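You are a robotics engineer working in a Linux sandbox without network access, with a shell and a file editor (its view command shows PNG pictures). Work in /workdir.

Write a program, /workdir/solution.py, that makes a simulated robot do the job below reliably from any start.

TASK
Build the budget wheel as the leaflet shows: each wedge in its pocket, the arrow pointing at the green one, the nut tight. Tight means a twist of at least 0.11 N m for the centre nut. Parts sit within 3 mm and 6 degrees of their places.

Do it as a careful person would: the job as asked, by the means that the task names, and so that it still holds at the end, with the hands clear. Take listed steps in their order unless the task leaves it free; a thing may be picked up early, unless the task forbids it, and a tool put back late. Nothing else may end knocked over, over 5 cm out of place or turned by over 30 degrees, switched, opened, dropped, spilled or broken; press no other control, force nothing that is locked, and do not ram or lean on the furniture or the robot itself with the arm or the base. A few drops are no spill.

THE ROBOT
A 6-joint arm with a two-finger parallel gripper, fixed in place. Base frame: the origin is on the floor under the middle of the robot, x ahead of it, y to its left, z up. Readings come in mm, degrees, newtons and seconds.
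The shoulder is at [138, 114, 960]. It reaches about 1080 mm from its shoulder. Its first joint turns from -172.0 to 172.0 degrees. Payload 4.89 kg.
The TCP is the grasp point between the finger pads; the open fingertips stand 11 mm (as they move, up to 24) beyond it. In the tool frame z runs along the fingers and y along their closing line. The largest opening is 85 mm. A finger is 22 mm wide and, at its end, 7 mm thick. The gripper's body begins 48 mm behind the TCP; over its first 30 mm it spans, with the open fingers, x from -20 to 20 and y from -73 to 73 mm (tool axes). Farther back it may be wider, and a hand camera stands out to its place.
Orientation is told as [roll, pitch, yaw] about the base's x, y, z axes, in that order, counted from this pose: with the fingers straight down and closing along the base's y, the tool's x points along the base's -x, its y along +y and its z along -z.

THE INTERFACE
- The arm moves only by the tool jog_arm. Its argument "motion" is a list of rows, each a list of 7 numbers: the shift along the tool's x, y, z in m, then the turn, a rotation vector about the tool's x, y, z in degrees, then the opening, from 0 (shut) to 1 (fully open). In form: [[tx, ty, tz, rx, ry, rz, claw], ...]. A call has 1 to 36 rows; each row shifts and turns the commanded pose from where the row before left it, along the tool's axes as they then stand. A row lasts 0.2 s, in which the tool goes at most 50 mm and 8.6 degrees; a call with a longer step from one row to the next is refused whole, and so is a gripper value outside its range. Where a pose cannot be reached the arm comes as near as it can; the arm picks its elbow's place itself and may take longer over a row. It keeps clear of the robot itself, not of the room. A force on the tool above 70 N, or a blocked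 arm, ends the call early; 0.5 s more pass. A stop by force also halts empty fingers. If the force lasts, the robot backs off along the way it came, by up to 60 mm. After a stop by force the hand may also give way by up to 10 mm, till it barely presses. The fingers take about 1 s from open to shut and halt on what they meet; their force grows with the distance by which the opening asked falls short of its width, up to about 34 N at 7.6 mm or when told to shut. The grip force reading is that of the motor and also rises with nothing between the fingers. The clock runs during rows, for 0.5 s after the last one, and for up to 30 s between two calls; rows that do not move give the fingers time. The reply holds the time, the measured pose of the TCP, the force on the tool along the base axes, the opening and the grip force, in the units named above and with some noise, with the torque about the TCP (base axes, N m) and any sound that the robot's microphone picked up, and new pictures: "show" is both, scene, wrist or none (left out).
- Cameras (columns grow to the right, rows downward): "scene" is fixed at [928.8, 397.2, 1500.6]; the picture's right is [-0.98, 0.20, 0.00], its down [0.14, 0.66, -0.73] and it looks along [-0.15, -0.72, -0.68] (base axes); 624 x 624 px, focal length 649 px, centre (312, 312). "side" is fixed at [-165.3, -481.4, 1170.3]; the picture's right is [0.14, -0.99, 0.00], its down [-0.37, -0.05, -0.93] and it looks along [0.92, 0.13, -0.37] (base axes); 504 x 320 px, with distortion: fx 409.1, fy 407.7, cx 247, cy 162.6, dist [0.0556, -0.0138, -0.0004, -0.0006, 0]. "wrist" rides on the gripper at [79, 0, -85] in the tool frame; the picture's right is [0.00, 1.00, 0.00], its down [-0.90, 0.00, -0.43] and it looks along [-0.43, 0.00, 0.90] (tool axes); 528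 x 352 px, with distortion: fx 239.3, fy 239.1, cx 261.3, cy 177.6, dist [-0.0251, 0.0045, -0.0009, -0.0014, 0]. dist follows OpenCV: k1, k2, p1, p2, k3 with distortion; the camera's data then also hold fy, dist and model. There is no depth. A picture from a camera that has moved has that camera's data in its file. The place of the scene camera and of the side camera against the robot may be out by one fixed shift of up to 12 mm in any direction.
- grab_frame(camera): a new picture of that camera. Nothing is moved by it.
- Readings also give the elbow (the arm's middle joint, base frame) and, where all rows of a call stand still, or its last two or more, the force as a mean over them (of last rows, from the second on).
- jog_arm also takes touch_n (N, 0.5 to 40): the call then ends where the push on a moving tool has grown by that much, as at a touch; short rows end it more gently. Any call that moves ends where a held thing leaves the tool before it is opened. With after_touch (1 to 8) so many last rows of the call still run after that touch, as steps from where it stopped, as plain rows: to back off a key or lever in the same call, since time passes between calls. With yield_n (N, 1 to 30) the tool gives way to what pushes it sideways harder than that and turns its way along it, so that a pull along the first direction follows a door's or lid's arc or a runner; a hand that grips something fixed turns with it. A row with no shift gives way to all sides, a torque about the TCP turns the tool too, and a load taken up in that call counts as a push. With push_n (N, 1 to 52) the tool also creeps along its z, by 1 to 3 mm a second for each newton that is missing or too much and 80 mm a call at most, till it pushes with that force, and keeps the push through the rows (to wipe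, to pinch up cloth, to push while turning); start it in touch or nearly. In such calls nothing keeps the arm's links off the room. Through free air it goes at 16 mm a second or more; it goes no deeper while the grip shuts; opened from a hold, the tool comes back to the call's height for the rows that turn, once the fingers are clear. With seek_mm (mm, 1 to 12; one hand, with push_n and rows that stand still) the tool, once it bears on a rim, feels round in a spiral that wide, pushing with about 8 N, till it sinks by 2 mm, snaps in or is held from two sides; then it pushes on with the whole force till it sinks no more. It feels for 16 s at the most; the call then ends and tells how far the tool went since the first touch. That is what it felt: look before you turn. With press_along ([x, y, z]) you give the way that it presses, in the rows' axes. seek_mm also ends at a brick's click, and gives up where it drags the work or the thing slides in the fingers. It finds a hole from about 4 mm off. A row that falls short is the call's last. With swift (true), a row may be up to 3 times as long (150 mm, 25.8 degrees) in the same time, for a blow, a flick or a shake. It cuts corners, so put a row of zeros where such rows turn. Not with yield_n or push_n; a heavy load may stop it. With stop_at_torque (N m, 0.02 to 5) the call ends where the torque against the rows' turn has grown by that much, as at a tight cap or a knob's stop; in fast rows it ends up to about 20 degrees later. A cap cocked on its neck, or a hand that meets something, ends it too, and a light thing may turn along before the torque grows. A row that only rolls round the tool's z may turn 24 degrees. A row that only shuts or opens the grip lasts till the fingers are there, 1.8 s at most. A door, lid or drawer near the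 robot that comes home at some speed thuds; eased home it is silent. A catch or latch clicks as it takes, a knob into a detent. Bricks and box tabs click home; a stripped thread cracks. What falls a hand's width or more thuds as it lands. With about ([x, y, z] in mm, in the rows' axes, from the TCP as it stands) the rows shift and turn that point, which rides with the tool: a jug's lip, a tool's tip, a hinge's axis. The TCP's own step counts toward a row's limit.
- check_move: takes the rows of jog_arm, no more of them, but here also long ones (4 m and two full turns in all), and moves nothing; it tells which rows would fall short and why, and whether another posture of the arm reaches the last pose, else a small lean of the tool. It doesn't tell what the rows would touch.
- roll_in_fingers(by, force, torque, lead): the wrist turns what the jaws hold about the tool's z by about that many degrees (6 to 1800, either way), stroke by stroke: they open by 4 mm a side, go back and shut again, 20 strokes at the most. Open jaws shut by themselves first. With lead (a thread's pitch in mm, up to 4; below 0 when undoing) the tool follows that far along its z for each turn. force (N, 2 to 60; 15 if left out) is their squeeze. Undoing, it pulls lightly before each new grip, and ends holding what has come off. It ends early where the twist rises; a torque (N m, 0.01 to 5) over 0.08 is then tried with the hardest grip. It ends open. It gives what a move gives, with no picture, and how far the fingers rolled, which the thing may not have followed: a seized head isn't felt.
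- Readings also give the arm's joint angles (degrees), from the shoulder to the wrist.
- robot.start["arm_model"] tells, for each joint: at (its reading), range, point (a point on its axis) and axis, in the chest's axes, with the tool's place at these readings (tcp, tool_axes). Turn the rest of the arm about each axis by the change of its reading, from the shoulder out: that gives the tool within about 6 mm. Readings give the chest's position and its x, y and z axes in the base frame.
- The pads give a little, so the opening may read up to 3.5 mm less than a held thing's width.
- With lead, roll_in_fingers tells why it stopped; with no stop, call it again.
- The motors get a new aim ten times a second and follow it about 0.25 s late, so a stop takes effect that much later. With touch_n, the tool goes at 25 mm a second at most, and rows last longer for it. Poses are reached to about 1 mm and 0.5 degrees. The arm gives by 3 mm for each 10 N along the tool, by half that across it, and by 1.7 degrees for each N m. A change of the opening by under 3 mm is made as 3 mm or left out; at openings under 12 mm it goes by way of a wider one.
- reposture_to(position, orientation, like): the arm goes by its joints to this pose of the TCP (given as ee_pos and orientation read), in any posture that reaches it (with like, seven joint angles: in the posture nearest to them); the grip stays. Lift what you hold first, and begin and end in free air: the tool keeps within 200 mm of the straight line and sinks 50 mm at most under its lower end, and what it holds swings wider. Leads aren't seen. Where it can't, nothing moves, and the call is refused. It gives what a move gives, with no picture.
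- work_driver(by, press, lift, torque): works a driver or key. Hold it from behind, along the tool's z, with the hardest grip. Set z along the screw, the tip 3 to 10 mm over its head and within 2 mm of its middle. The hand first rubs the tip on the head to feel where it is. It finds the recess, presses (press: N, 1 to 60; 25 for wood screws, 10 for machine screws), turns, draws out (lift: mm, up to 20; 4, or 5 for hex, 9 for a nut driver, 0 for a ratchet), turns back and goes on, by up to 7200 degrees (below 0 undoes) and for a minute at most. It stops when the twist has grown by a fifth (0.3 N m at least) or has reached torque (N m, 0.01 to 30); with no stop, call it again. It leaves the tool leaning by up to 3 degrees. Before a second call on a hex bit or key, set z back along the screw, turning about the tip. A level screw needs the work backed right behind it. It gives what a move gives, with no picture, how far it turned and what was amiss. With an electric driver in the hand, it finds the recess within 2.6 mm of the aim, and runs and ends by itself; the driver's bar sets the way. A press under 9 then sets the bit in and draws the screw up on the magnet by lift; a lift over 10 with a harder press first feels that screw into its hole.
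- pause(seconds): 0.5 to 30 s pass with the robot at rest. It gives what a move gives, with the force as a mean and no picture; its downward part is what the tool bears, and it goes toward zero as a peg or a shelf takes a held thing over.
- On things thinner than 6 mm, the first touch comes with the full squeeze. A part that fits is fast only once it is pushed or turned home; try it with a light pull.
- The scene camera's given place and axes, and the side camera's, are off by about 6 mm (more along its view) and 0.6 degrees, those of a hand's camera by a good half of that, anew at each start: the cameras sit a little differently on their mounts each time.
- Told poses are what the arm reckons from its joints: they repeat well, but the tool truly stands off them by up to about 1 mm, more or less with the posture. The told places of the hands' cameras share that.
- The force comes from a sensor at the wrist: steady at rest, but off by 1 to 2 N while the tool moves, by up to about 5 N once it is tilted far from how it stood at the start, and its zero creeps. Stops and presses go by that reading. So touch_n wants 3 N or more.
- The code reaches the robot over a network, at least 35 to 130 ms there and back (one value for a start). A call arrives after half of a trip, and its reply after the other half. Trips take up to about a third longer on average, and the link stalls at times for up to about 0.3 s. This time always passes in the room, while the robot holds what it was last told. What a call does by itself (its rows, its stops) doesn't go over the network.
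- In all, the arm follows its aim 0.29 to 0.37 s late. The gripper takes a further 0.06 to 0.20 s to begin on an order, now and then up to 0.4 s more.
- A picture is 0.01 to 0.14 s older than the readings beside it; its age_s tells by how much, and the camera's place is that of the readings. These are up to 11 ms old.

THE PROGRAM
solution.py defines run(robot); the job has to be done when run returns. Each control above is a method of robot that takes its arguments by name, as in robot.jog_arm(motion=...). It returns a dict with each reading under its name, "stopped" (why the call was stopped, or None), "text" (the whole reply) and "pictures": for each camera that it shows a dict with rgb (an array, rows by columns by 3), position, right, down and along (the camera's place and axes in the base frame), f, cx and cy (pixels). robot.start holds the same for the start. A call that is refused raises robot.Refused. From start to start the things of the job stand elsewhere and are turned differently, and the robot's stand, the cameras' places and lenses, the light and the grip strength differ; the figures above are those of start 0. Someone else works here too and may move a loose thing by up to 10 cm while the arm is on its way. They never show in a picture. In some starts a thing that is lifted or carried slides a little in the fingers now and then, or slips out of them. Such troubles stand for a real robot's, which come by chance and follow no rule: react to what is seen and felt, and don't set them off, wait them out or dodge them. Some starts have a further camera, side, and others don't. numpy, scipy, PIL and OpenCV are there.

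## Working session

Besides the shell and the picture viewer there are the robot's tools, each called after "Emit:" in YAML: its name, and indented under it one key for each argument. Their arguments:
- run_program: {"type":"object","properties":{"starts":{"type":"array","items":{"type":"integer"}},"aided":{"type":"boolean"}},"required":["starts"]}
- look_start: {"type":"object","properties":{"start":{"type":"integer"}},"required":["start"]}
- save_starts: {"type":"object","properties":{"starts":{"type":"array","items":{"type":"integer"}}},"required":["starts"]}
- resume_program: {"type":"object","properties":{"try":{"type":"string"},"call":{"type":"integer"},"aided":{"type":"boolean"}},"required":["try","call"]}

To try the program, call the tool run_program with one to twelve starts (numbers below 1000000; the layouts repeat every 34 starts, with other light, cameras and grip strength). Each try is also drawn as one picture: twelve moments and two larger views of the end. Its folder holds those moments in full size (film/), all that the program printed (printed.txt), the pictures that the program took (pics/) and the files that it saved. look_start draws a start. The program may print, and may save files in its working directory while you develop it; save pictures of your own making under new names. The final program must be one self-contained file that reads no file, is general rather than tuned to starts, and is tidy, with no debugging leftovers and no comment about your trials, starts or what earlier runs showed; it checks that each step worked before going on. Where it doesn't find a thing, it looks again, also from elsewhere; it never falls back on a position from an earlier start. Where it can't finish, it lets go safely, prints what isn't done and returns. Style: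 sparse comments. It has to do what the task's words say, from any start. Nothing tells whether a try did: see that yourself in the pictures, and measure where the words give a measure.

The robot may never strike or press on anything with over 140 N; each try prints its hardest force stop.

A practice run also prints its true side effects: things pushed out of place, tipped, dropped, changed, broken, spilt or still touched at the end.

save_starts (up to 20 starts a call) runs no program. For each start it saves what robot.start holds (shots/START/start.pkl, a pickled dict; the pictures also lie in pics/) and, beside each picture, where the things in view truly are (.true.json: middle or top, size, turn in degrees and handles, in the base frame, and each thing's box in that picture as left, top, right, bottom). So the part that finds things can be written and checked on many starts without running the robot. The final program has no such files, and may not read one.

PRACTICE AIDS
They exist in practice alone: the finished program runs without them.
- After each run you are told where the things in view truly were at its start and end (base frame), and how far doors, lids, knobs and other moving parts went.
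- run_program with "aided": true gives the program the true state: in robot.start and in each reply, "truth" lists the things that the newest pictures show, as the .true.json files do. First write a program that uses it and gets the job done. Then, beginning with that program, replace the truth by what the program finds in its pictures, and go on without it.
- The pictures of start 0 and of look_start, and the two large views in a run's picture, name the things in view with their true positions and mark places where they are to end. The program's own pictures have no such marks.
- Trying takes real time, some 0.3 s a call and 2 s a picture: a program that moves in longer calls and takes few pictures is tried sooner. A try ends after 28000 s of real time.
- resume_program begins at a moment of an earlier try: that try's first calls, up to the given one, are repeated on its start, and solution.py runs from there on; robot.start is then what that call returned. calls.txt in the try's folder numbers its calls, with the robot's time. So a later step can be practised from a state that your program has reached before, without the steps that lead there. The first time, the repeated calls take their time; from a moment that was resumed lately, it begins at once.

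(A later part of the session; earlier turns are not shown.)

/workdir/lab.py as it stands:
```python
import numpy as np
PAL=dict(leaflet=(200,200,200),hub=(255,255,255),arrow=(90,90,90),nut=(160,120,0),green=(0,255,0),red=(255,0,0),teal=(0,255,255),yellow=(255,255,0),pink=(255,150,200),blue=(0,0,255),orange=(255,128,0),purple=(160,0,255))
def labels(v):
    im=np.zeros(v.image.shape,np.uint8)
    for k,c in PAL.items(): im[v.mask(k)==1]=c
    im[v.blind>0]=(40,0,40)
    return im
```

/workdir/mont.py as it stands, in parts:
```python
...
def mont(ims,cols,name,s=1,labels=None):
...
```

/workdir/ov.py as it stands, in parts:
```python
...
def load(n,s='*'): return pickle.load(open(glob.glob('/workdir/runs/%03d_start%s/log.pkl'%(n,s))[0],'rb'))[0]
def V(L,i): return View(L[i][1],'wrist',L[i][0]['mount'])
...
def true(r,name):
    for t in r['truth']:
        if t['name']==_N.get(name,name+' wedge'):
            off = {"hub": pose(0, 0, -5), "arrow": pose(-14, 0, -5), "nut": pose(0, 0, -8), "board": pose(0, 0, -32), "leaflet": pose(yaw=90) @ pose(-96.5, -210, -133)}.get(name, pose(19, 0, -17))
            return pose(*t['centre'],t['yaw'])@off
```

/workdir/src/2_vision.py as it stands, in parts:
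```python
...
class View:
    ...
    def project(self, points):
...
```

```bash
cd /workdir && cat src/4_job.py
```

```text
# ---------------------------------------------------------------- the job

class Builder:
    def __init__(self, robot):
        self.robot, self.arm = robot, Arm(robot)
        self.mount = pose()
        self.table = DESK_HEIGHT
        self.heights = DESK_HEIGHT + DEPTHS  # where the hand camera may see the table
        self.board = Board()
        self.places = {}  # last seen poses of the board and the loose parts
        self.fixtures = {}  # poses of the leaflet and the wall
        self.footprints = []  # points known to be on the table
        self.blocked = []  # hand poses where a grip met something
        self.held = None  # the held part's pose in the hand frame

    def look(self, camera="wrist"):
        reply = {**self.arm.reply, **self.robot.grab_frame(camera=camera)}
        return View(reply, camera, self.mount if camera == "wrist" else pose())

    def above(self, frame, height, yaw=0.0, pitch=0.0, ahead=0.0):
        """A hand pose over a place, by default with the camera on the robot's side."""
        spot = pose(*frame[:2, 3], self.table + height, self.arm.heading(frame) + yaw)
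        return self.arm.drawn_in(spot @ pose(ahead, pitch=pitch))

    def room(self, hands, opening):
        """The least distance between the hand and the fixtures."""
        return clearance(placed(hands, hand_points(opening)), bodies(self.fixtures))

    def travel(self, goal, part=None):
        """Goes to a pose over the parts, round the fixtures, with a part in hand or without."""
        arm = self.arm
        if part:
            lowest = placed(arm.hand @ self.held, part.solids[0].corners)[:, 2].min()
            arm.lift(max(0, self.table + CARRY - lowest))
        level = self.table + CARRY + 15
        up, over = (at_height(end, max(level, end[2, 3])) for end in (arm.hand, goal))
        routes = [[up, over, goal]]
        if self.fixtures:
            leaflet = self.fixtures["leaflet"]
            for ahead in (0, 110):
                out, back = (pose(*-leaflet[:3, 0] * max(0, ahead + (inv(leaflet) @ end)[0, 3]))
                             @ end for end in (up, over))
                routes.append([up, out, back, over, goal])

        def merit(route):
            hands = arm.path(arm.hand, route)
            spare = [self.room(hand, arm.opening) for hand in hands]
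            if part:
                spare += [clearance(points, bodies(self.fixtures))
                          for points in placed(hands @ self.held, part.solids[0].corners)]
            return -np.sum(np.minimum(np.subtract(spare, 25), 0) ** 2)

        arm.move(*max(routes, key=merit), step=28 if part else 35)

    # ------------------------------------------------------------ finding things

    def sight_board(self):
        """Finds the board and returns a view from high over it."""
        heading = self.arm.heading(self.arm.hand)
        self.arm.opening = 85
        sweep = [pose(yaw=heading + turn) @ pose(600) for turn in (10, -25, 45, -60)]
        for guess in [self.places.get("board"), "scene", *sweep]:
            if isinstance(guess, str):
                guess = find_board(self.look(guess), self.board, [self.table], 0.25)
            if guess is None:
                continue
            self.travel(self.above(guess, 310, ahead=min(-40, 760 - gap(guess, pose()))))
            view = self.look()
            board = find_board(view, self.board, self.heights)
            if board is not None:
                self.places["board"] = levelled(board, self.table)
                self.measure_board([view])
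                return view
        raise Trouble("the board was not found")

    def calibrate(self):
        """Measures the hand camera's mount and the table's height on the board."""
        for attempt in range(4):
            self.arm.lift(max(0, self.table + 310 - self.arm.hand[2, 3]))
            self.sight_board()
            pairs = []
            for station in STATIONS:
                self.travel(self.above(self.places["board"], *station) @ pose(yaw=8 * attempt))
                view = self.look()
                rough = find_board(view, self.board, self.heights)
                if rough is None:
                    continue
                frame, agreement = free_fit([view], self.board, rough, (9, 9, 12, 5, 1, 1))
                if agreement > 0.7:
                    self.places["board"] = levelled(frame, self.table)
                    pairs.append(view.seek_edges(self.board, frame, 1.25))
            if len(pairs) >= len(STATIONS) - (attempt > 0):
                mount, board = solve_mount(pairs, self.places["board"])
                if min(pair.agreement(board) for pair in pairs) > 0.7:
                    self.mount, self.places["board"] = mount, board
                    self.table, self.heights = board[2, 3], [board[2, 3]]
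                    return
        raise Trouble("the hand camera could not be calibrated")

    def survey(self, yaw, ahead):
        """Looks over the table from high up and notes where the loose parts lie."""
        board = self.places["board"]
        self.arm.opening = 85
        views = []
        for turn, more, pitch in SWEEP:
            spot = pose(yaw=turn) @ board
            outward = min(ahead + more, 800 - gap(spot, pose()))
            self.travel(self.above(spot, 320, 0, pitch, outward) @ pose(yaw=yaw))
            views.append(self.look())
        self.fixtures = self.fixtures or find_fixtures(views, board)
        for name in self.missing():
            frame = find_flat(views, PARTS[name], self.table, self.on_table(board, 650))
            if frame is not None:
                self.places[name] = frame
        for solid, frame in self.obstacles():
            self.footprints += list(placed(frame, solid.corners)[:, :2])

    def missing(self):
        return [name for name in WEDGES + STACK if name not in self.board.parts]

    def on_table(self, near, within):
        """A test for spots where a loose part can lie."""
        def test(spot):
            return (clearance(lifted([spot], self.table + 1), bodies(self.fixtures)) > 5
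                    and norm(spot - near[:2, 3]) < within)
        return test

    def locate(self, part, wary):
        """Measures a loose part at its last place, or else looks for it all over the table."""
        for lookout in [None, *LOOKOUTS]:
            if lookout:
                self.survey(*lookout)
            if part.name in self.places:
                agreement = 0 if wary else self.measure_flat(part)
                if agreement > 0.8 or self.study(part) or agreement > 0.6:
                    return
        raise Trouble("it was not found where it can be gripped")

    def measure_flat(self, part):
        """Measures a part that was last seen on the bare table; returns how well it fits."""
        last = self.places[part.name]
        if last[2, 3] > self.table + 8 or tilt(last) > 20 or gap(last, self.places["board"]) < 110:
            return 0
        self.arm.opening = part.width + 30
        self.travel(pose(z=CARRY) @ last @ self.choose_grip(part))
        view = self.look()
        rough = find_flat([view], part, self.table, self.on_table(last, 170))
        if rough is None:
            return 0
        self.places[part.name], agreement = best_fit([view], part, rough, part.doubt())
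        return agreement

    def study(self, part):
        """Measures a part from three sides, however it lies."""
        last, views = self.places[part.name], []
        self.arm.opening = 85
        for yaw in (-70, 0, 70):
            hands = [self.above(last, 140, ahead=ahead) @ pose(yaw=yaw) for ahead in (0, -50, -100)]
            self.travel(min(hands, key=lambda hand: self.strain(hand, 85, [])))
            views.append(self.look())
        search = views, part, self.table, self.on_table(last, 170), self.obstacles(part)
        frame = find_toppled(*search) if part.name in WEDGES else None
        if frame is None:
            frame = find_askew(*search)
        if frame is None:
            return False
        board = self.places["board"]
        on_stud = part.thread and gap(frame, board) < 5 and frame[2, 3] < self.table + STUD - 2
        self.places[part.name] = at_height(board, frame[2, 3]) if on_stud else frame
        return True

    def confirm(self, part):
        """Refines a part's pose from close by; False if it is no longer there."""
        view, before = self.look(), self.places[part.name]
        frame, agreement = best_fit([view], part, before, part.doubt(), covers=self.obstacles(part))
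        self.places[part.name] = frame
        return (agreement > part.least and gap(before, frame) < 6
                and likeness([view], part, frame, 2)[0] > 0.25)

    def measure_board(self, views, covers=()):
        frame = self.places["board"]
        starts = [*SHIFTS, *[(0, 0, 0, yaw, 0, 0) for yaw in (-3, 3, -6)]]
        for _ in range(2):
            frame, agreement = best_fit(views, self.board, levelled(frame, self.table),
                                        (3, 3, 0.6, 2, 0.08, 0.08), starts, covers=covers)
            if agreement > 0.6:
                self.places["board"] = frame
                return True
            frame = find_board(views[-1], self.board, self.heights)
            if frame is None:
                break
        return False

    def measure_held(self, view, part):
        """Updates the held part's pose in the hand; False if that isn't well known."""
        expected = view.hand @ pose(y=-self.held[1, 3]) @ self.held
        pads = view.hand @ pose(z=6 - fingertips(part.width))
        firm, loose = part.doubt((1.5, 0.4, 0.4, 3, 0.3, 0.3)), part.doubt((1, 0.4, 5, 6, 8, 0.5))
        frame, agreement = best_fit([view], part, expected, firm, pivot=pads)
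        slid = gap(frame, expected) > 1.5
        # One view can't tell the small nut's depth, so a middling fit is no sign of a slide.
        if slid or agreement < (part.least if part.thread else 0.85):
            other, more = free_fit([view], part, expected, loose, pads)
            if more > agreement + (-0.05 if slid else 0.1):
                frame, agreement, slid = other, more, norm((other - expected)[:3, 3]) > 2
        if agreement > part.least:
            self.held = inv(view.hand) @ frame
        return agreement > part.least and not (slid and part.round)

    # ------------------------------------------------------------ handling

    def obstacles(self, but=None):
        board = self.places["board"]
        things = {**self.places, **{name: board @ seat for name, seat in self.board.parts.items()}}
        if but:
            things.pop(but.name, None)
        return bodies(things)

    def strain(self, hand, opening, obstacles):
        """A penalty for a hand pose that is hard to reach or close to other things."""
        points = placed(hand, hand_points(opening))
        way = pose(z=np.linspace(0, CARRY, 4)) @ hand
        return (100 * max(0, abs(self.arm.twist(hand)) - self.arm.twist_limit)
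                + 300 * max(0, 10 - min(map(self.arm.slack, way)))
                + 100 * max(0, self.table - points[:, 2].min())
                + 2 * max(0, 22 - self.room(way, opening + 16)) ** 2
                + 4 * max(0, 5 - clearance(points, obstacles)) ** 2
                + 150 * sum(gap(hand, other) < 25 and norm((hand - other)[:3, :3]) < 0.6
                            for other in self.blocked))

    def grip_cost(self, part, frame, grip):
        """How awkward a grip is, at the part's place and over its seat; 100 is too awkward."""
        obstacles, opening, hand = self.obstacles(part), part.width + 14, frame @ grip
        cost = self.strain(hand, opening, obstacles) + 3 * (self.arm.twist(hand) / 90) ** 2
        if tilt(grip) > 1:
            cost += 100 + tilt(grip)
        elif not part.round:
            cost += self.strain(self.places["board"] @ part.seat @ grip, opening, obstacles)
        if part.name in WEDGES:
            cost += ((abs(unpack(grip)[3]) - 85) / 25) ** 2
        return cost

    def choose_grip(self, part):
        """The hand's pose on the part. It leans only if there is no good upright grip."""
        cost = partial(self.grip_cost, part, self.places[part.name])
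        grip = min(part.grips(0), key=cost)
        if cost(grip) > 100 and not self.seated(part, part.thread):
            grip = min(np.vstack([part.grips(pitch) for pitch in range(-32, 33, 8)]), key=cost)
        return grip

    def approach(self, part):
        """Brings the open hand just over the part and returns the grip to take."""
        for wary in (False, False, True):
            self.locate(part, wary)
            if tilt(self.places[part.name]) > 80:
                self.stand_up(part)
                continue
            grip = self.choose_grip(part)
            self.arm.opening = part.width + 14
            self.travel(pose(z=CARRY - HOVER) @ self.places[part.name] @ pose(z=HOVER) @ grip)
            if self.arm.lower(CARRY - HOVER, step=5, force=6):
                self.blocked.append(self.arm.hand)
                raise Trouble("the hand met something")
            if self.confirm(part):
                return grip
        raise Trouble("it could not be made out from close by")

    def take(self, part, hand, up):
        """Comes down to a hand pose on a part and shuts the fingers."""
        arm = self.arm
        arm.settle(pose(*HOVER * up) @ hand, within=0.8)
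        arm.lower((arm.hand - hand)[:3, 3] @ up, step=3, way=up)
        if (arm.hand - hand)[:3, 3] @ up > 3:
            self.blocked.append(arm.hand)
            arm.lift(HOVER)
            raise Trouble("the fingers met something")
        self.shut_on(part)
        self.held = inv(arm.hand) @ self.places[part.name]
        self.held[1, 3] = 0

    def shut_on(self, part):
        if not -5 < self.arm.set_opening(0) - part.width < 3:
            raise Trouble("the grip missed")

    def stand_up(self, part):
        """Takes a wedge that lies on its side by the knob and lets it tip onto its underside."""
        frame = self.places[part.name]
        side = np.sign(frame[2, 1])
        knob = inv(tipped(part.name, 90 * side))
        knob[:3, 3] = 0, 0, 29
        hands = (frame @ knob @ pose(roll=side * np.array([24, 12, 0, 24]))
                 @ pose(z=fingertips(part.width) - 4.5, yaw=side * np.array([90, 90, 90, -90])))
        opening = self.arm.opening = part.width + 14
        hand = min(hands, key=lambda hand: self.strain(hand, opening, self.obstacles(part)))
        self.travel(pose(z=CARRY) @ hand)
        self.take(part, hand, UP)
        # Its pose once it has tipped the rest of the way by itself.
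        self.held = self.held @ inv(tipped(part.name, 26 * side)) @ tipped(part.name, 0 * side)
        self.set_down(part)

    def turn_over(self, part):
        """Turns the held nut over by two quarter turns; in between it stands on its rim."""
        arm = self.arm
        self.set_down(part, leans=(55, -35))
        lies = levelled(arm.hand, self.table) @ pose(z=(16, 14.6, 0), pitch=(180, 90, 0))
        grips = pose(z=(12, 7.5), pitch=(-125, -35)) @ pose((-8, 2), 0, fingertips(part.width))
        arm.move(pose(z=HOVER) @ lies[0] @ grips[0])
        for start, end in zip(lies[:2] @ grips, lies[1:] @ grips):
            arm.move(pose(z=2) @ start, step=5, touch_n=12)
            arm.lower(arm.hand[2, 3] - start[2, 3])
            self.shut_on(part)
            arm.move(pose(z=HOVER) @ start, pose(z=HOVER) @ end, step=10)
            arm.lower(HOVER + 3, step=3)
            arm.set_opening(part.width + 9)
        self.release(part)

    def grasp_upright(self, part):
        """Grips a part from above, first moving it to a better place if the hand has to lean."""
        for _ in range(4):
            grip = self.approach(part)
            frame = self.places[part.name]
            self.take(part, frame @ grip, frame[:3, 2])
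            if tilt(self.held) > 4 or tilt(frame) > 1:
                self.set_down(part)
            elif part.thread and collar_up(self.look(), self.arm.hand @ self.held):
                self.turn_over(part)
            else:
                return
        raise Trouble("it could not be gripped from above")

    def free_spot(self, part, taken, leans):
        """A clear place near by for the held part, with room to grip it and to lean the hand."""
        arm = self.arm
        here = levelled(arm.hand @ self.held, self.table)
        reach = np.arange(-250, 251, 25)
        turns = (0, -30, 30) if part.name == "arrow" else 0
        x, y, turn = grid(reach, reach, (0, -90, 90) if tilt(self.held) > 35 or any(leans) else turns)
        points = np.vstack([part.outline[::4, :3], part.middle]) * (1, 1, 0.5)
        top = Solid(lifted(np.array(self.footprints), -1e3, 1e4))
        obstacles = self.obstacles(part) + bodies(self.fixtures)

        def cost(spot):
            hands, body = spot @ inv(self.held) @ pose(pitch=leans), placed(spot, points)
            return (gap(spot, here) / 10 + max(0, top.heights(pose(), body).max())
                    + 1000 * sum(gap(spot, other) < 70 for other in taken)
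                    + 3 * max(0, 30 - arm.slack(pose(z=CARRY + 40) @ spot))
                    + sum(self.strain(hand, part.width + 9, obstacles) for hand in hands)
                    + sum(max(0, arm.slack(hand) - 450) * tilt(hand) / 100 for hand in hands)
                    + 2 * max(0, 40 - self.room(self.above(spot, 60), 85))
                    + max(0, 22 - clearance(body, obstacles)) ** 2)

        def handy(spot):
            return any(self.grip_cost(part, spot, grip) < 50 for grip in part.grips(0))

        spots = sorted(pose(x, y) @ here @ pose(yaw=turn), key=cost)
        return next(filter(handy, spots[:20]), spots[0])

    def set_down(self, part, leans=(0,)):
        """Lays the held part on the table, to be gripped anew."""
        taken = []
        for _ in range(3):
            taken.append(self.free_spot(part, taken, leans))
            self.travel(pose(z=CARRY) @ taken[-1] @ inv(self.held), part)
            self.arm.lower(CARRY + 3, step=3)
            if (self.arm.hand @ self.held)[2, 3] < self.table + 6:
                break
        self.release(part)

    def release(self, part):
        if self.held is not None:
            self.places[part.name], self.held = self.arm.hand @ self.held, None
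        self.arm.set_opening(max(part.width, self.arm.reply["grip_width"]) + 9)
        self.arm.lift(45 if self.arm.hand[2, 3] < self.table + 130 else 0)

    def let_go(self, part):
        """Gets the hand empty and clear after a step that did not work."""
        if self.held is not None and self.arm.set_opening(0) > 5:
            self.set_down(part)
        else:
            self.release(part)

    # ------------------------------------------------------------ building

    def aim(self, part, height, nudge=(0, 0)):
        """The hand's pose that holds the part over its seat, this high above the table."""
        board = self.places["board"]
        seat = board @ at_height(part.seat, height) @ pose(*nudge)
        hand = seat @ inv(self.held)
        if part.round:
            hand = seat @ pose(yaw=-self.arm.twist(hand)) @ inv(self.held)
        return hand

    def line_up(self, part):
        """Measures the held part and the board; tells whether the seat is right below."""
        view = self.look()
        if not self.measure_held(view, part):
            raise Trouble("it is not where it was gripped")
        if not self.measure_board([view], bodies({part.name: view.hand @ self.held})):
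            raise Trouble("the board has gone")
        return gap(self.aim(part, 0), view.hand) < 10

    def rise(self, part):
        """How far the held part stands above its seat."""
        return (inv(self.places["board"] @ part.seat) @ self.arm.hand @ self.held)[2, 3]

    def seated(self, part, spare=0.0):
        """Whether the part was last seen in its place, or at most this much above it."""
        seat = self.places["board"] @ part.seat
        x, y, z, yaw, *lean = unpack(inv(seat) @ self.places[part.name])
        return (norm([x, y, z - np.clip(z, 0, spare)]) < 2.5 and norm(lean) < 5
                and (part.round or abs(yaw) < 5))

    def carry(self, part):
        """Brings the held part over its seat, just above where its close fit begins."""
        arm = self.arm
        for _ in range(4):
            self.travel(self.aim(part, CARRY + 2), part)
            if self.line_up(part):
                arm.settle(self.aim(part, CARRY), within=0.8)
                arm.lower(arm.hand[2, 3] - self.aim(part, part.entry + 3)[2, 3], step=4)
                if self.line_up(part):
                    return
        raise Trouble("the board keeps moving")

    def insert(self, part):
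        arm = self.arm
        self.carry(part)
        for nudge in NUDGES:
            arm.settle(self.aim(part, part.entry + 3, nudge), 0.3, 10 if part.round else 50)
            for _ in range(2):  # the first touch may be a mere brush against the edge
                arm.lower(self.rise(part) + 2)
                if self.rise(part) < part.thread + 2:
                    return
            arm.move(self.aim(part, part.entry + 4), step=5)
            if not self.line_up(part):
                self.carry(part)
        raise Trouble("it would not go in")

    def screw(self, part):
        """Runs the nut down the stud until it has borne the full twist twice in a row."""
        arm = self.arm
        start, height, rolled, stops = arm.hand, min(self.rise(part), part.thread), 0, 0
        self.places[part.name], self.held = arm.hand @ self.held, None
        for _ in range(16):
            more, stiff = arm.roll(25 if stops else 360)
            rolled, stops = rolled + more, stops + 1 if stiff else 0
            sunk = THREAD * rolled / 360
            arm.settle(pose(z=-sunk) @ start, within=0.5)
            if stops > 1 and more < 15:
                if sunk > height - 2:
                    return
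                arm.roll(-rolled - 90)
                raise Trouble("it jammed on the thread")
            if sunk > height + 2 and not stiff:
                break
        raise Trouble("it did not get tight")

    def turn_aside(self, by):
        """Turns the hand on the spot, to the side with more room."""
        arm = self.arm

        def merit(hand):
            return min(25, self.room(hand, arm.opening)) - abs(arm.twist(hand)) / 30

        turns = [turn for turn in (-by, by) if abs(arm.twist(arm.hand) + turn) < arm.twist_limit]
        arm.move(max(arm.hand @ pose(yaw=turns), key=merit))

    def check_seat(self, part):
        """Looks whether the part lies in its place, and notes it as built if so."""
        self.arm.set_opening(80)
        views = [self.look()]
        self.turn_aside(60)
        views.append(self.look())
        if not self.measure_board(views, bodies({part.name: self.places["board"] @ part.seat})):
            raise Trouble("the board has gone")
        self.places[part.name], agreement = fit(
            views, part, self.places["board"] @ part.seat, part.doubt((2, 2, 0.4, 3, 0.3, 0.3)),
            windows=(2.5, 1.5, 1.25), covers=self.obstacles(part))
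        if agreement < 0.55 or not self.seated(part):
            if not (self.study(part) and self.seated(part)):
                raise Trouble("it does not lie in its place")
        self.board.parts[part.name] = inv(self.places["board"]) @ self.places.pop(part.name)

    def fit_part(self, part):
        for attempt in range(7):
            try:
                if attempt > 0:
                    self.let_go(part)
                    self.sight_board()
                if attempt in (3, 5):
                    self.survey(*LOOKOUTS[0])
                self.grasp_upright(part)
                if not self.seated(part, part.thread):
                    self.insert(part)
                if part.thread:
                    self.screw(part)
                self.release(part)
                self.check_seat(part)
                return
            except (Trouble, self.robot.Refused) as trouble:
                print(f"{part.name}: {trouble}")
        self.let_go(part)
        raise Trouble(f"{part.name} could not be fitted")

    def empty_pockets(self):
        """Looks over the whole wheel for wedges that are no longer in it."""
        view = self.sight_board()
        faces = {name: placed(self.places["board"] @ PARTS[name].seat,
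                              (PARTS[name].outline[:, :3] + PARTS[name].middle) / 2)
                 for name in WEDGES}
        return [name for name in WEDGES if np.mean(view.sample(name, faces[name]) == 0) > 0.75]

    def fit_wedges(self):
        names = WEDGES
        for _ in range(3):
            for name in names:
                self.fit_part(PARTS[name])
            names = self.empty_pockets()
            if not names:
                return
            for name in names:
                self.places[name] = self.places["board"] @ self.board.parts.pop(name)
        raise Trouble("the wedges do not stay in their pockets")

    def build(self):
        self.calibrate()
        for lookout in LOOKOUTS:
            self.survey(*lookout)
            if self.fixtures and all(name in self.places for name in PARTS):
                break
        self.fit_wedges()
        for name in STACK:
            self.fit_part(PARTS[name])
        self.travel(self.above(self.places["board"], 220))


def run(robot):
    builder = Builder(robot)
    try:
        builder.build()
    except (Trouble, robot.Refused) as trouble:
        print("Stopped:", trouble)
    if builder.missing():
        print("Not fitted:", ", ".join(builder.missing()))
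    else:
        print("The wheel is built and its nut is tight.")
```

```bash
cd /workdir && tail -n 30 src/1_model.py; head -n 40 src/2_vision.py; cat rp.py ov.py mont.py; ls runs | tail -n 5; ls runs/035*/pics | head -100 | tr '\n' ' '
```

```text
    return np.sqrt(57.15 ** 2 - (opening / 2 - 4.93) ** 2) - 32.05


def finger_blocks(opening):
    """Corners of the pads, fingers, links and palm in the hand frame."""
    y, z = opening / 2, -fingertips(opening)
    profiles = [
        (11, [(y, z), (y + 7.5, z), (y + 7.5, z + 38), (y, z + 38)]),
        (13, [(y + 7, z + 18), (y + 11, z + 19), (y + 18, z + 45), (y + 7, z + 45)]),
        (19.5, [(y + 5, z + 43), (y + 20, z + 44), (y + 36, z + 52), (63, 78), (5, 78)]),
        (26, [(0, 60), (30, 60), (40, 75), (0, 75)])]
    return [np.array([(x, side * a, b) for x in (-half, half) for a, b in profile])
            for half, profile in profiles for side in (-1, 1)]


def hand_points(opening):
    """Points on the fingers, the camera and the wrist, for clearance checks."""
    points = [np.linspace(*np.split(block, 2), 5).reshape(-1, 3)
              for block in finger_blocks(opening)]
    camera = np.transpose(grid(np.linspace(-106, -50, 5), np.linspace(-21, 21, 4)))
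    points += [lifted(camera, 74, 120), lifted(box(30, 64, -20, 20), 90, 140),
               lifted(arc(46, count=12), 85, 120, 160, 200, 240)]
    return np.vstack(points)


def clearance(points, obstacles):
    points = points.reshape(-1, 3)
    return min((solid.distance(frame, points) for solid, frame in obstacles), default=np.inf)


# ---------------------------------------------------------------- vision

def hand_pose(reply):
    return pose(*reply["ee_pos"], *reply["orientation"][::-1])


class View:
    """One picture with its camera. mount corrects the camera's told pose."""

    def __init__(self, reply, camera, mount):
        data = reply["pictures"][camera]
        self.image = cv2.GaussianBlur(np.float32(data["rgb"]), (0, 0), 0.5)
        self.focal = np.array([data["f"], data.get("fy", data["f"])])
        self.centre = np.array([data["cx"], data["cy"]])
        self.distortion = np.array(data.get("dist", np.zeros(5)), float)
        self.told = pose(*data["position"])
        axes = np.c_[data["right"], data["down"], data["along"]]
        self.told[:3, :3] = Rotation.from_matrix(axes).as_matrix()
        self.set_mount(mount)
        self.hand = hand_pose(reply)

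        hue, saturation, value = cv2.split(cv2.cvtColor(self.image / 255, cv2.COLOR_RGB2HSV))
        wood = (abs(hue - 30) < 18) & (abs(saturation - 0.38) < 0.18) & (value > 0.2)
        shade = np.median(self.image[wood], 0) if wood.mean() > 0.02 else 255 * WOOD
        self.wood = shade / norm(shade)
        self.hsv = cv2.cvtColor(self.image * (WOOD / shade), cv2.COLOR_RGB2HSV)
        self.hsv[..., 0] = (self.hsv[..., 0] + 40) % 360 - 40

        self.blind = np.ones(self.image.shape[:2], np.uint8)
        self.blind[2:-2, 2:-2] = 0
        self.masks = {}
        if camera == "wrist":
            for block in finger_blocks(reply["grip_width"]):
                self.cover(placed(self.hand, block))

    def set_mount(self, mount):
        self.frame = self.told @ mount
        self.eye = self.frame[:3, 3]

    def cover(self, corners):
from cp import *
import os
def calib(run):
    c='/tmp/cal_%s.pkl'%run
    fs=pics(run)
    class Rob: start=S0
    b=Builder(Rob)
    if os.path.exists(c):
        b.mount,b.table,b.places['board']=pickle.load(open(c,'rb')); b.heights=[b.table]; return b
    R=[reply(f) for f in fs[:14]]
    k=next(i for i,r in enumerate(R) if i and abs(r['ee_pos'][2]-930)<6)
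    it=[0]
    def sight():
        it[0]=0; v=View(R[k-1],'wrist',b.mount); b.places['board']=levelled(find_board(v,b.board,740+DEPTHS),740); b.measure_board([v])
    def look(): it[0]+=1; return View(R[k+it[0]-1],'wrist',b.mount)
    b.sight_board=sight; b.look=look; b.travel=lambda *a:None; b.arm.lift=lambda *a:None
    b.calibrate()
    pickle.dump((b.mount,b.table,b.places['board']),open(c,'wb'))
    return b
from vis import *
from mont import mont
from lab import labels
import pickle,glob
np.set_printoptions(precision=2,suppress=True,linewidth=200)
def load(n,s='*'): return pickle.load(open(glob.glob('/workdir/runs/%03d_start%s/log.pkl'%(n,s))[0],'rb'))[0]
def V(L,i): return View(L[i][1],'wrist',L[i][0]['mount'])
def over(v,items,s=4,crop=None,win=1.25):
    im=cv2.resize(v.image.clip(0,255).astype(np.uint8),None,fx=s,fy=s,interpolation=cv2.INTER_CUBIC)
    allu=[]
    for th,f in items:
        p=v.seek_edges(th,f,win);m=p.misses(f);U=v.project(placed(f,p.points));allu.append(U)
        for u,e,n in zip(U,m,p.normals):
            a=(u+.5)*s-.5
            cv2.circle(im,tuple(np.int32(a.round())),1,(0,255,0) if abs(e)<.4 else (255,0,0),-1)
            cv2.line(im,tuple(np.int32(a.round())),tuple(np.int32((a-n*e*s*4).round())),(255,255,255),1)
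    if crop:
        c=v.project(placed(items[0][1],items[0][0].middle[None]))[0];x,y=np.int32((c-np.array(crop)/2).clip(0)*s)
        im=im[y:y+crop[1]*s,x:x+crop[0]*s]
    return im
_N = {"hub": "hub disc", "arrow": "pointer arrow", "nut": "centre nut", "board": "round budget board", "leaflet": "wheel leaflet"}
def true(r,name):
    for t in r['truth']:
        if t['name']==_N.get(name,name+' wedge'):
            off = {"hub": pose(0, 0, -5), "arrow": pose(-14, 0, -5), "nut": pose(0, 0, -8), "board": pose(0, 0, -32), "leaflet": pose(yaw=90) @ pose(-96.5, -210, -133)}.get(name, pose(19, 0, -17))
            return pose(*t['centre'],t['yaw'])@off
import cv2,numpy as np
def mont(ims,cols,name,s=1,labels=None):
    h=max(i.shape[0] for i in ims);w=max(i.shape[1] for i in ims)
    rows=(len(ims)+cols-1)//cols
    H,W=int(h*s),int(w*s)
    M=np.zeros((rows*H,cols*W,3),np.uint8)
    for k,i in enumerate(ims):
        i=cv2.resize(i,(int(i.shape[1]*s),int(i.shape[0]*s)),interpolation=cv2.INTER_CUBIC if s>=1 else cv2.INTER_AREA)
        if labels: cv2.putText(i,str(labels[k]),(3,14),0,.5,(255,255,0),1)
        M[k//cols*H:k//cols*H+i.shape[0],k%cols*W:k%cols*W+i.shape[1]]=i
    cv2.imwrite('/workdir/v/'+name+'.png',M[...,::-1])
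034_start748130
034_start872945
034_start913572
035_start205889
035_start424309
runs/035_start205889/pics: 000_scene.json 000_scene.png 000_side.json 000_side.png 000_wrist.json 000_wrist.png 002_scene.json 002_scene.png 004_wrist.json 004_wrist.png 007_wrist.json 007_wrist.png 009_wrist.json 009_wrist.png 012_wrist.json 012_wrist.png 014_wrist.json 014_wrist.png 017_wrist.json 017_wrist.png 019_wrist.json 019_wrist.png 022_wrist.json 022_wrist.png 024_wrist.json 024_wrist.png 027_wrist.json 027_wrist.png 029_wrist.json 029_wrist.png 032_wrist.json 032_wrist.png 035_wrist.json 035_wrist.png 037_wrist.json 037_wrist.png 040_wrist.json 040_wrist.png 044_wrist.json 044_wrist.png 047_wrist.json 047_wrist.png 076_wrist.json 076_wrist.png 079_wrist.json 079_wrist.png 081_wrist.json 081_wrist.png 083_wrist.json 083_wrist.png 087_wrist.json 087_wrist.png 092_wrist.json 092_wrist.png 101_wrist.json 101_wrist.png 103_wrist.json 103_wrist.png 105_wrist.json 105_wrist.png 109_wrist.json 109_wrist.png 121_wrist.json 121_wrist.png 123_wrist.json 123_wrist.png 125_wrist.json 125_wrist.png 127_wrist.json 127_wrist.png 131_wrist.json 131_wrist.png 136_wrist.json 136_wrist.png  runs/035_start424309/pics: 000_scene.json 000_scene.png 000_side.json 000_side.png 000_wrist.json 000_wrist.png 002_scene.json 002_scene.png 004_wrist.json 004_wrist.png 007_wrist.json 007_wrist.png 009_wrist.json 009_wrist.png 012_wrist.json 012_wrist.png 014_wrist.json 014_wrist.png 017_wrist.json 017_wrist.png 019_wrist.json 019_wrist.png 022_wrist.json 
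```

```bash
cd /workdir && cat src/dev.py; cat runs/035_424309/out.txt | cut -c1-220 | tail -n 50
```

```text
# ===== development wrapper
import pickle, traceback, functools
np.set_printoptions(precision=2, suppress=True, linewidth=200)
_out = open("out.txt", "w")
_S = {"n": 0, "pic": 0, "truth": {}, "log": [], "b": None, "states": {}, "ctx": []}
def log(*a):
    print("[%d p%d]" % (_S["n"], _S["pic"]), *a, file=_out, flush=True)
class _Robot:
    def __init__(s, r): s._r = r; s._note(r.start)
    def _note(s, rep):
        for t in rep.get("truth", []): _S["truth"][t["name"]] = t
    def __getattr__(s, k):
        f = getattr(s._r, k)
        if k in ("start", "Refused"): return f
        def g(**kw):
            b = _S["b"]
            st = dict(mount=b.mount, table=b.table, places=dict(b.places), parts=dict(b.board.parts), held=b.held, fixtures=b.fixtures, footprints=list(b.footprints), opening=b.arm.opening, ctx=list(_S["ctx"]))
            _S["states"][_S["n"]] = st; st["reply"] = {k: v for k, v in b.arm.reply.items() if k not in ("pictures", "truth", "text", "arm_model")}
            rep = f(**kw); _S["n"] += 1; s._note(rep)
            if rep.get("pictures"):
                _S["log"].append((st, {**b.arm.reply, **rep})); _S["pic"] = len(_S["log"]) - 1
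            extra = [l for l in rep["text"].split("\n") if "sound" in l or "heard" in l or (rep["stopped"] and "as much as was asked" not in rep["stopped"] and "stopped" in l)]
            if extra: log("  !!", extra)
            return rep
        return g
_N = {"hub": "hub disc", "arrow": "pointer arrow", "nut": "centre nut", "board": "round budget board", "leaflet": "wheel leaflet"}
def _true(name):
    t = _S["truth"].get(_N.get(name, name + " wedge"))
    if t is None: return None
    off = {"hub": pose(0, 0, -5), "arrow": pose(-14, 0, -5), "nut": pose(0, 0, -8), "board": pose(0, 0, -32), "leaflet": pose(yaw=90) @ pose(-96.5, -210, -133)}.get(name, pose(19, 0, -17))
    return pose(*t["centre"], t["yaw"]) @ off, t["tilt"]
def _cmp(name, f):
    t = _true(name)
    return "" if t is None or f is None else "vs true %s tilt %s" % (unpack(inv(t[0]) @ f)[:4].round(1), t[1])
_fit = best_fit
def best_fit(*a, **k):
    r = _fit(*a, **k); _S["q"] = _S.get("q", []) + [round(float(r[1]), 2)]; return r
def _hook(cls, name, after):
    f = getattr(cls, name, None)
    if f is None: return
    def g(self, *a, **k):
        n0 = _S["n"]; _S["q"] = []; _S["ctx"].append(name + "".join(":" + x.name for x in a if isinstance(x, Part)))
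        try: r = f(self, *a, **k)
        except Trouble as e:
            if not hasattr(e, "seen"): e.seen = 1; log("TROUBLE", _S["ctx"], e)
            raise
        finally: _S["ctx"].pop()
        m = after(self, r, _S["n"] - n0, *a)
        if m: log(name, *m)
        return r
    setattr(cls, name, g)
_hook(Builder, "calibrate", lambda s, r, n: (unpack(s.mount), round(s.table, 2), _cmp("board", s.places["board"])))
_hook(Builder, "survey", lambda s, r, n, *a: ["missing", [k for k in WEDGES + STACK + ["leaflet"] if k not in {**s.places, **s.fixtures, **s.board.parts}]] + ["%s %s" % (k, _cmp(k, v)) for k, v in s.places.items() if _true(k) and gap(_true(k)[0], v) > 5])
for _n in ("measure_flat", "confirm", "study"): _hook(Builder, _n, lambda s, r, n, p, *a: (p.name, r, _S["q"], unpack(s.places.get(p.name, pose())), _cmp(p.name, s.places.get(p.name))))
_hook(Builder, "measure_board", lambda s, r, n, *a: (r, _S["q"], unpack(s.places["board"])[:4]))
_hook(Builder, "measure_held", lambda s, r, n, v, p, *a: (r, _S["q"], unpack(s.held), _cmp(p.name, v.hand @ s.held)))
_hook(Builder, "take", lambda s, r, n, p, *a: (p.name, unpack(s.held), s.arm.reply["grip_width"], s.arm.reply["grip_force"], "t", s.arm.reply["time"]))
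_hook(Builder, "rise", lambda s, r, n, p, *a: (round(r, 2), unpack(inv(s.places["board"] @ p.seat) @ s.arm.hand @ s.held), s.arm.reply["ft_force"]))
for _n in ("insert", "check_seat", "approach", "fit_part", "set_down", "screw", "stand_up"): _hook(Builder, _n, lambda *a: None)
_hook(Arm, "settle", lambda s, r, n, g, *a: (n, unpack(inv(g) @ s.hand)) if n > 4 else None)
_hook(Arm, "tighten", lambda s, r, n: ("NOTE", round(r, 2), n))
_hook(Arm, "roll", lambda s, r, n, *a: (a, r[0], int(r[1])))
_hook(Builder, "empty_pockets", lambda s, r, n: ("NOTE" if r else "", r))
_hook(Builder, "seated", lambda s, r, n, p, *a: (p.name, "yes" if r else "no", unpack(inv(s.places["board"] @ p.seat) @ s.places[p.name])) if r or not a else None)
_init = Builder.__init__
def _i(self, robot): _init(self, robot); _S["b"] = self
Builder.__init__ = _i
_run = run
_print = print
def print(*a, **k):
    if "file" in k: _print(*a, **k)
    else: log("PRINT", *a)
def run(robot):
    try: globals().get("_main", _run)(_Robot(robot))
    except Exception: log(traceback.format_exc()); _print("CRASH")
    log("END", _S["b"].arm.reply["time"])
    pickle.dump((_S["log"], _S["states"]), open("log.pkl", "wb"))

def _restore(robot, run_no, call):
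    import glob
    st = pickle.load(open(glob.glob("/workdir/runs/%03d_*/states.pkl" % run_no)[0], "rb"))[call]
    return _load(robot, st)
def _load(robot, st):
    b = Builder(robot)
    b.mount, b.table, b.places, b.held = st["mount"], st["table"], st["places"], st["held"]
    b.board.parts, b.arm.opening = st["parts"], st["opening"]
    b.fixtures = st["fixtures"]
    b.footprints = st.get("footprints") or [p for s, f in b.obstacles(None) for p in placed(f, s.corners)[:, :2]]
    return bcat: runs/035_424309/out.txt: No such file or directory
```

```bash
cd /workdir && cat runs/035_start424309/out.txt | cut -c1-200 | tail -n 40; echo; cat runs/035_start205889/out.txt | cut -c1-200 | head -n 45
./py - <<EOF
from ov import *
ims=[]
for s in (424309,205889):
    L=load(35,s)
    ims+=[L[i][1]['pictures']['wrist']['rgb'] for i in (13,14)]
mont(ims,2,'a',1.8)
EOF
```

```text
[4 p1] measure_board True [0.92] [ 667.14 -254.13  739.54 -144.7 ]
[16 p7] calibrate [-3.38  1.31 -2.55  0.28 -0.09  0.27] 740.92 vs true [-0.8  0.8  0.9  0.2] tilt 0
[26 p12] survey missing []
[32 p15] measure_flat nut 0.9038461538461539 [0.9] [ 809.32 -475.27  740.96    0.     -0.      0.  ] vs true [ 0.9  1.   1.  57. ] tilt 0
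[35 p16] confirm nut True [0.83] [ 809.26 -475.21  740.78    0.      0.      0.  ] vs true [ 0.9  0.9  0.8 57. ] tilt 0
[38 p16] shut_on 29.5 [ 804.3 -469.6  771.3  -50.1  -32.    -0.1] [-1.2, -1.2, 1.0]
[38 p16] take nut [ -9.83   0.   -29.85  54.68  19.79  25.68] 29.5 37.0 t 84.8
[45 p17] measure_flat nut 0.9038461538461539 [0.9] [ 783.11 -374.28  740.83   -0.     -0.      0.  ] vs true [ 0.8  0.8  0.8 62. ] tilt 0
[48 p18] confirm nut True [0.87] [ 783.44 -374.18  740.76   -0.     -0.      0.  ] vs true [ 0.8  1.2  0.8 62. ] tilt 0
[50 p18] shut_on 29.5 [ 783.7 -374.6  768.9  -39.9    0.1    0.1] [-0.3, 0.2, 0.3]
[50 p18] take nut [ -0.42   0.   -28.14  39.9   -0.01  -0.14] 29.5 36.4 t 113.4
[51 p19] NOTE collar False 0
[60 p19] shut_on 29.5 [ 673.2 -510.7  765.4 -130.6   55.2   -0.5] [-2.6, 0.9, -1.3]
[66 p19] shut_on 29.2 [ 664.6 -521.   767.6 -129.7   54.9   -0.1] [-2.0, 0.8, -1.2]
[71 p19] turn_over NOTE {'name': 'centre nut', 'centre': [682.0, -500.0, 748.0], 'size': [30.0, 30.0, 16.0], 'yaw': 95.0, 'tilt': 180, 'foot_top_z': [740.0, 756.0]}
[73 p20] measure_flat nut 0.8076923076923077 [0.81] [ 680.59 -498.13  740.88    0.      0.      0.  ] vs true [  2.    1.2   0.9 -95. ] tilt 180
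[76 p21] confirm nut True [0.73] [ 680.37 -497.81  740.78   -0.      0.     -0.  ] vs true [  2.3   1.4   0.8 -95. ] tilt 180
[79 p21] shut_on 29.5 [ 680.2 -497.8  768.7  -49.7    0.    -0.1] [-0.2, 0.0, 0.3]
[79 p21] take nut [  0.12   0.   -27.92  49.7   -0.07   0.06] 29.5 36.8 t 188.8
[80 p22] NOTE collar False 180
[89 p22] shut_on 29.5 [ 669.5 -507.6  766.3 -139.9   55.2    0.1] [-2.5, 0.9, -1.1]
[95 p22] shut_on 29.5 [ 658.6 -515.5  767.4 -140.    54.8   -0.2] [-2.1, 1.0, -1.1]
[100 p22] turn_over NOTE {'name': 'centre nut', 'centre': [681.0, -498.0, 748.0], 'size': [30.0, 30.0, 16.0], 'yaw': -97.0, 'tilt': 0, 'foot_top_z': [740.0, 756.0]}
[102 p23] measure_flat nut 0.8653846153846155 [0.87] [ 681.62 -498.63  740.93    0.      0.      0.  ] vs true [ 0.6  0.7  0.9 97. ] tilt 0
[105 p24] confirm nut True [0.92] [ 681.83 -498.47  740.87    0.     -0.      0.  ] vs true [ 0.4  0.9  0.9 97. ] tilt 0
[107 p24] shut_on 29.2 [ 682.2 -499.1  769.5  -49.9    0.1   -0.4] [-0.5, -0.2, 0.4]
[107 p24] take nut [ -0.67   0.   -28.63  49.9   -0.37   0.18] 29.2 37.1 t 262.2
[108 p25] NOTE collar False 0
[113 p25] END 277.0

[4 p1] measure_board True [0.9] [ 603.51 -318.75  740.35 -138.7 ]
[16 p7] calibrate [-0.5  -0.91  1.03 -0.01  0.04 -0.14] 740.3 vs true [0.  0.5 0.3 0.2] tilt 0
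[26 p12] survey missing []
[32 p15] measure_flat nut 0.9038461538461539 [0.9] [ 665.15 -472.94  740.06   -0.     -0.     -0.  ] vs true [0.1 0.1 0.1 6. ] tilt 0
[35 p16] confirm nut True [0.94] [ 665.27 -473.04  739.89   -0.     -0.     -0.  ] vs true [ 0.3 -0.  -0.1  6. ] tilt 0
[37 p16] shut_on 29.2 [ 665.5 -473.3  767.9  -49.8    0.3   -0.1] [0.1, -0.2, 1.1]
[37 p16] take nut [ -0.2    0.   -28.01  49.8   -0.27  -0.17] 29.2 27.5 t 78.2
[38 p17] NOTE collar False 0
[47 p17] shut_on 28.8 [ 653.  -482.   765.4 -140.3   54.9    0. ] [-2.3, 1.5, 2.8]
[53 p17] shut_on 28.8 [ 643.5 -489.8  766.9 -140.3   55.3   -0.5] [-3.0, 2.5, 2.0]
[58 p17] turn_over NOTE {'name': 'centre nut', 'centre': [665.0, -473.0, 748.0], 'size': [30.0, 30.0, 16.0], 'yaw': -5.0, 'tilt': 180, 'foot_top_z': [740.0, 756.0]}
[60 p18] measure_flat nut 0.7692307692307693 [0.77] [ 663.24 -470.74  740.25   -0.      0.     -0.  ] vs true [-2.   2.1  0.2  5. ] tilt 180
[66 p21] study nut True [0.69, 0.69, 0.71, 0.2, 0.71, 0.73, 0.75, 0.2] [ 665.47 -472.6   740.3    -0.      0.      0.  ] vs true [0.4 0.4 0.3 5. ] tilt 180
[69 p22] confirm nut True [0.63] [ 662.85 -469.82  740.19   -0.      0.      0.  ] vs true [-2.4  3.   0.2  5. ] tilt 180
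[72 p22] shut_on 28.8 [ 663.1 -469.8  768.6  -50.     0.1    0. ] [-0.2, 0.2, 0.9]
[72 p22] take nut [ -0.09   0.   -28.41  50.    -0.06  -0.08] 28.8 27.8 t 175.0
[73 p23] NOTE collar True 180
[75 p23]   !! ['stopped in row 7: the held thing left the tool; the commanded pose is now the measured one']
[75 p23] TROUBLE ['turn_over:nut', 'set_down:nut'] it slipped out of the fingers
[78 p23] measure_flat nut 0 [] [ 662.4  -480.56  816.09  -39.      0.      0.  ] vs true [ -1.2  -1.2  76.1 -11. ] tilt 180
[84 p26] study nut True [0.62, 0.62, 0.16, 0.35, 0.73, 0.78, 0.28, 0.52] [ 663.43 -480.33  736.63    0.      3.8    -4.29] vs true [-0.4 -0.6 -3.4 28. ] tilt 180
[87 p27] confirm nut True [0.6] [ 663.37 -479.59  736.38    0.      3.79   -4.29] vs true [-0.7  0.1 -3.6 28. ] tilt 180
[90 p27] shut_on 30.0 [ 665.  -477.8  765.2 -119.6   -5.8   -1.1] [0.9, -0.6, 1.5]
[90 p27] take nut [ -0.57   0.   -28.91 119.8   -0.04   0.21] 30.0 27.1 t 227.6
[97 p28] measure_flat nut 0.6923076923076923 [0.69] [ 661.54 -478.45  740.2    -0.     -0.     -0.  ] vs true [-2.   0.7  0.2 28. ] tilt 180
[103 p31] study nut True [0.72, 0.69, 0.38, 0.14, 0.71, 0.74, 0.43, 0.12] [ 662.93 -480.36  740.3    -0.      0.      0.  ] vs true [ 0.1 -0.4  0.3 28. ] tilt 180
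[106 p32] confirm nut True [0.67] [ 660.62 -477.51  740.3     0.      0.     -0.  ] vs true [-3.3  1.1  0.3 28. ] tilt 180
[110 p32] shut_on 29.6 [ 660.6 -477.6  768.6  -50.1   -0.1    0.3] [-0.3, 0.3, 0.9]
[110 p32] take nut [ -0.11   0.   -28.3   50.1    0.3   -0.12] 29.6 27.7 t 280.9
[111 p33] NOTE collar True 180
[120 p33] shut_on 29.6 [ 649.9 -487.9  765.1 -140.3   54.9   -0.4] [-3.1, 2.4, 1.8]
[121 p33]   !! ['stopped in row 17: the held thing left the tool; the commanded pose is now the measured one']
[121 p33] TROUBLE ['turn_over:nut'] it slipped out of the fingers
[121 p33] Traceback (most recent call last):
  File "solution.py", line 1489, in _main
    b.grasp_upright(part)
    ~~~~~~~~~~~~~~~^^^^^^
  File "solution.py", line 1160, in grasp_upright
    self.turn_over(part)
    ~~~~~~~~~~~~~~^^^^^^
  File "solution.py", line 1425, in g
    try: r = f(self, *a, **k)
             ~^^^^^^^^^^^^^^^
  File "solution.py", line 1138, in turn_over
    self.set_down(part, leans=(55, -35))
```

View /workdir/v/a.png

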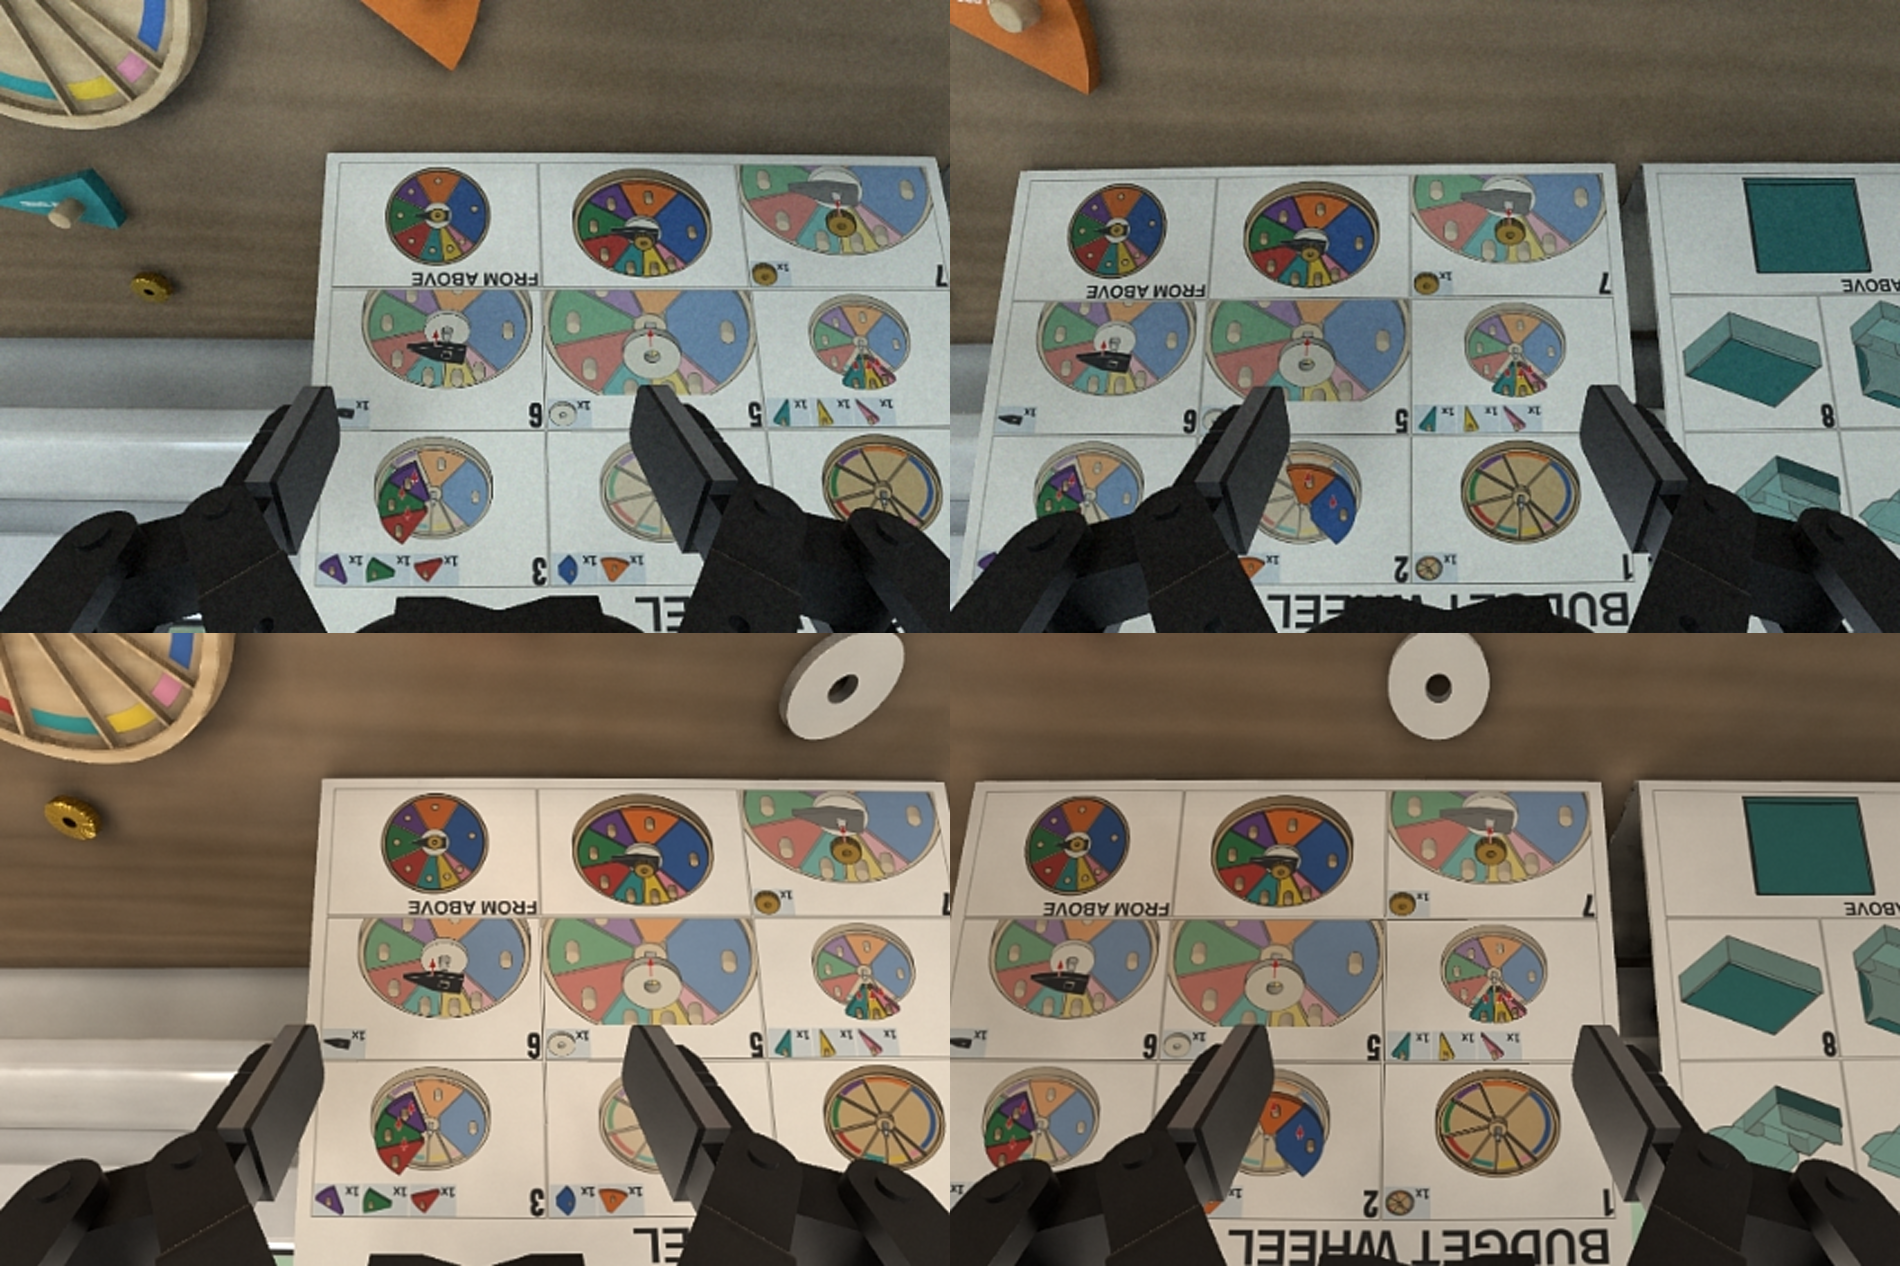

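```bash
cd /workdir && ./py - <<EOF
from ov import *
ims=[];lab=[]
for s,idx in ((424309,(17,18,19,20,21,22)),(205889,(15,16,17,18,22,23,19,20,21,28,32,33))):
    L=load(35,s)
    for i in idx:
        v=V(L,i); t=true(L[i][1],'nut')
        c=np.int32(v.project(t[:3,3]+[0,0,10]))
        r=int(28*240/norm(v.eye-t[:3,3]))
        im=cv2.copyMakeBorder(L[i][1]['pictures']['wrist']['rgb'],100,100,100,100,0)[c[1]-r+100:c[1]+r+100,c[0]-r+100:c[0]+r+100]
        ims.append(cv2.resize(im,(300,300),interpolation=cv2.INTER_CUBIC));lab.append('%d %d'%(s,i))
mont(ims,6,'a',1,lab)
EOF
```

```text
(no output)
```

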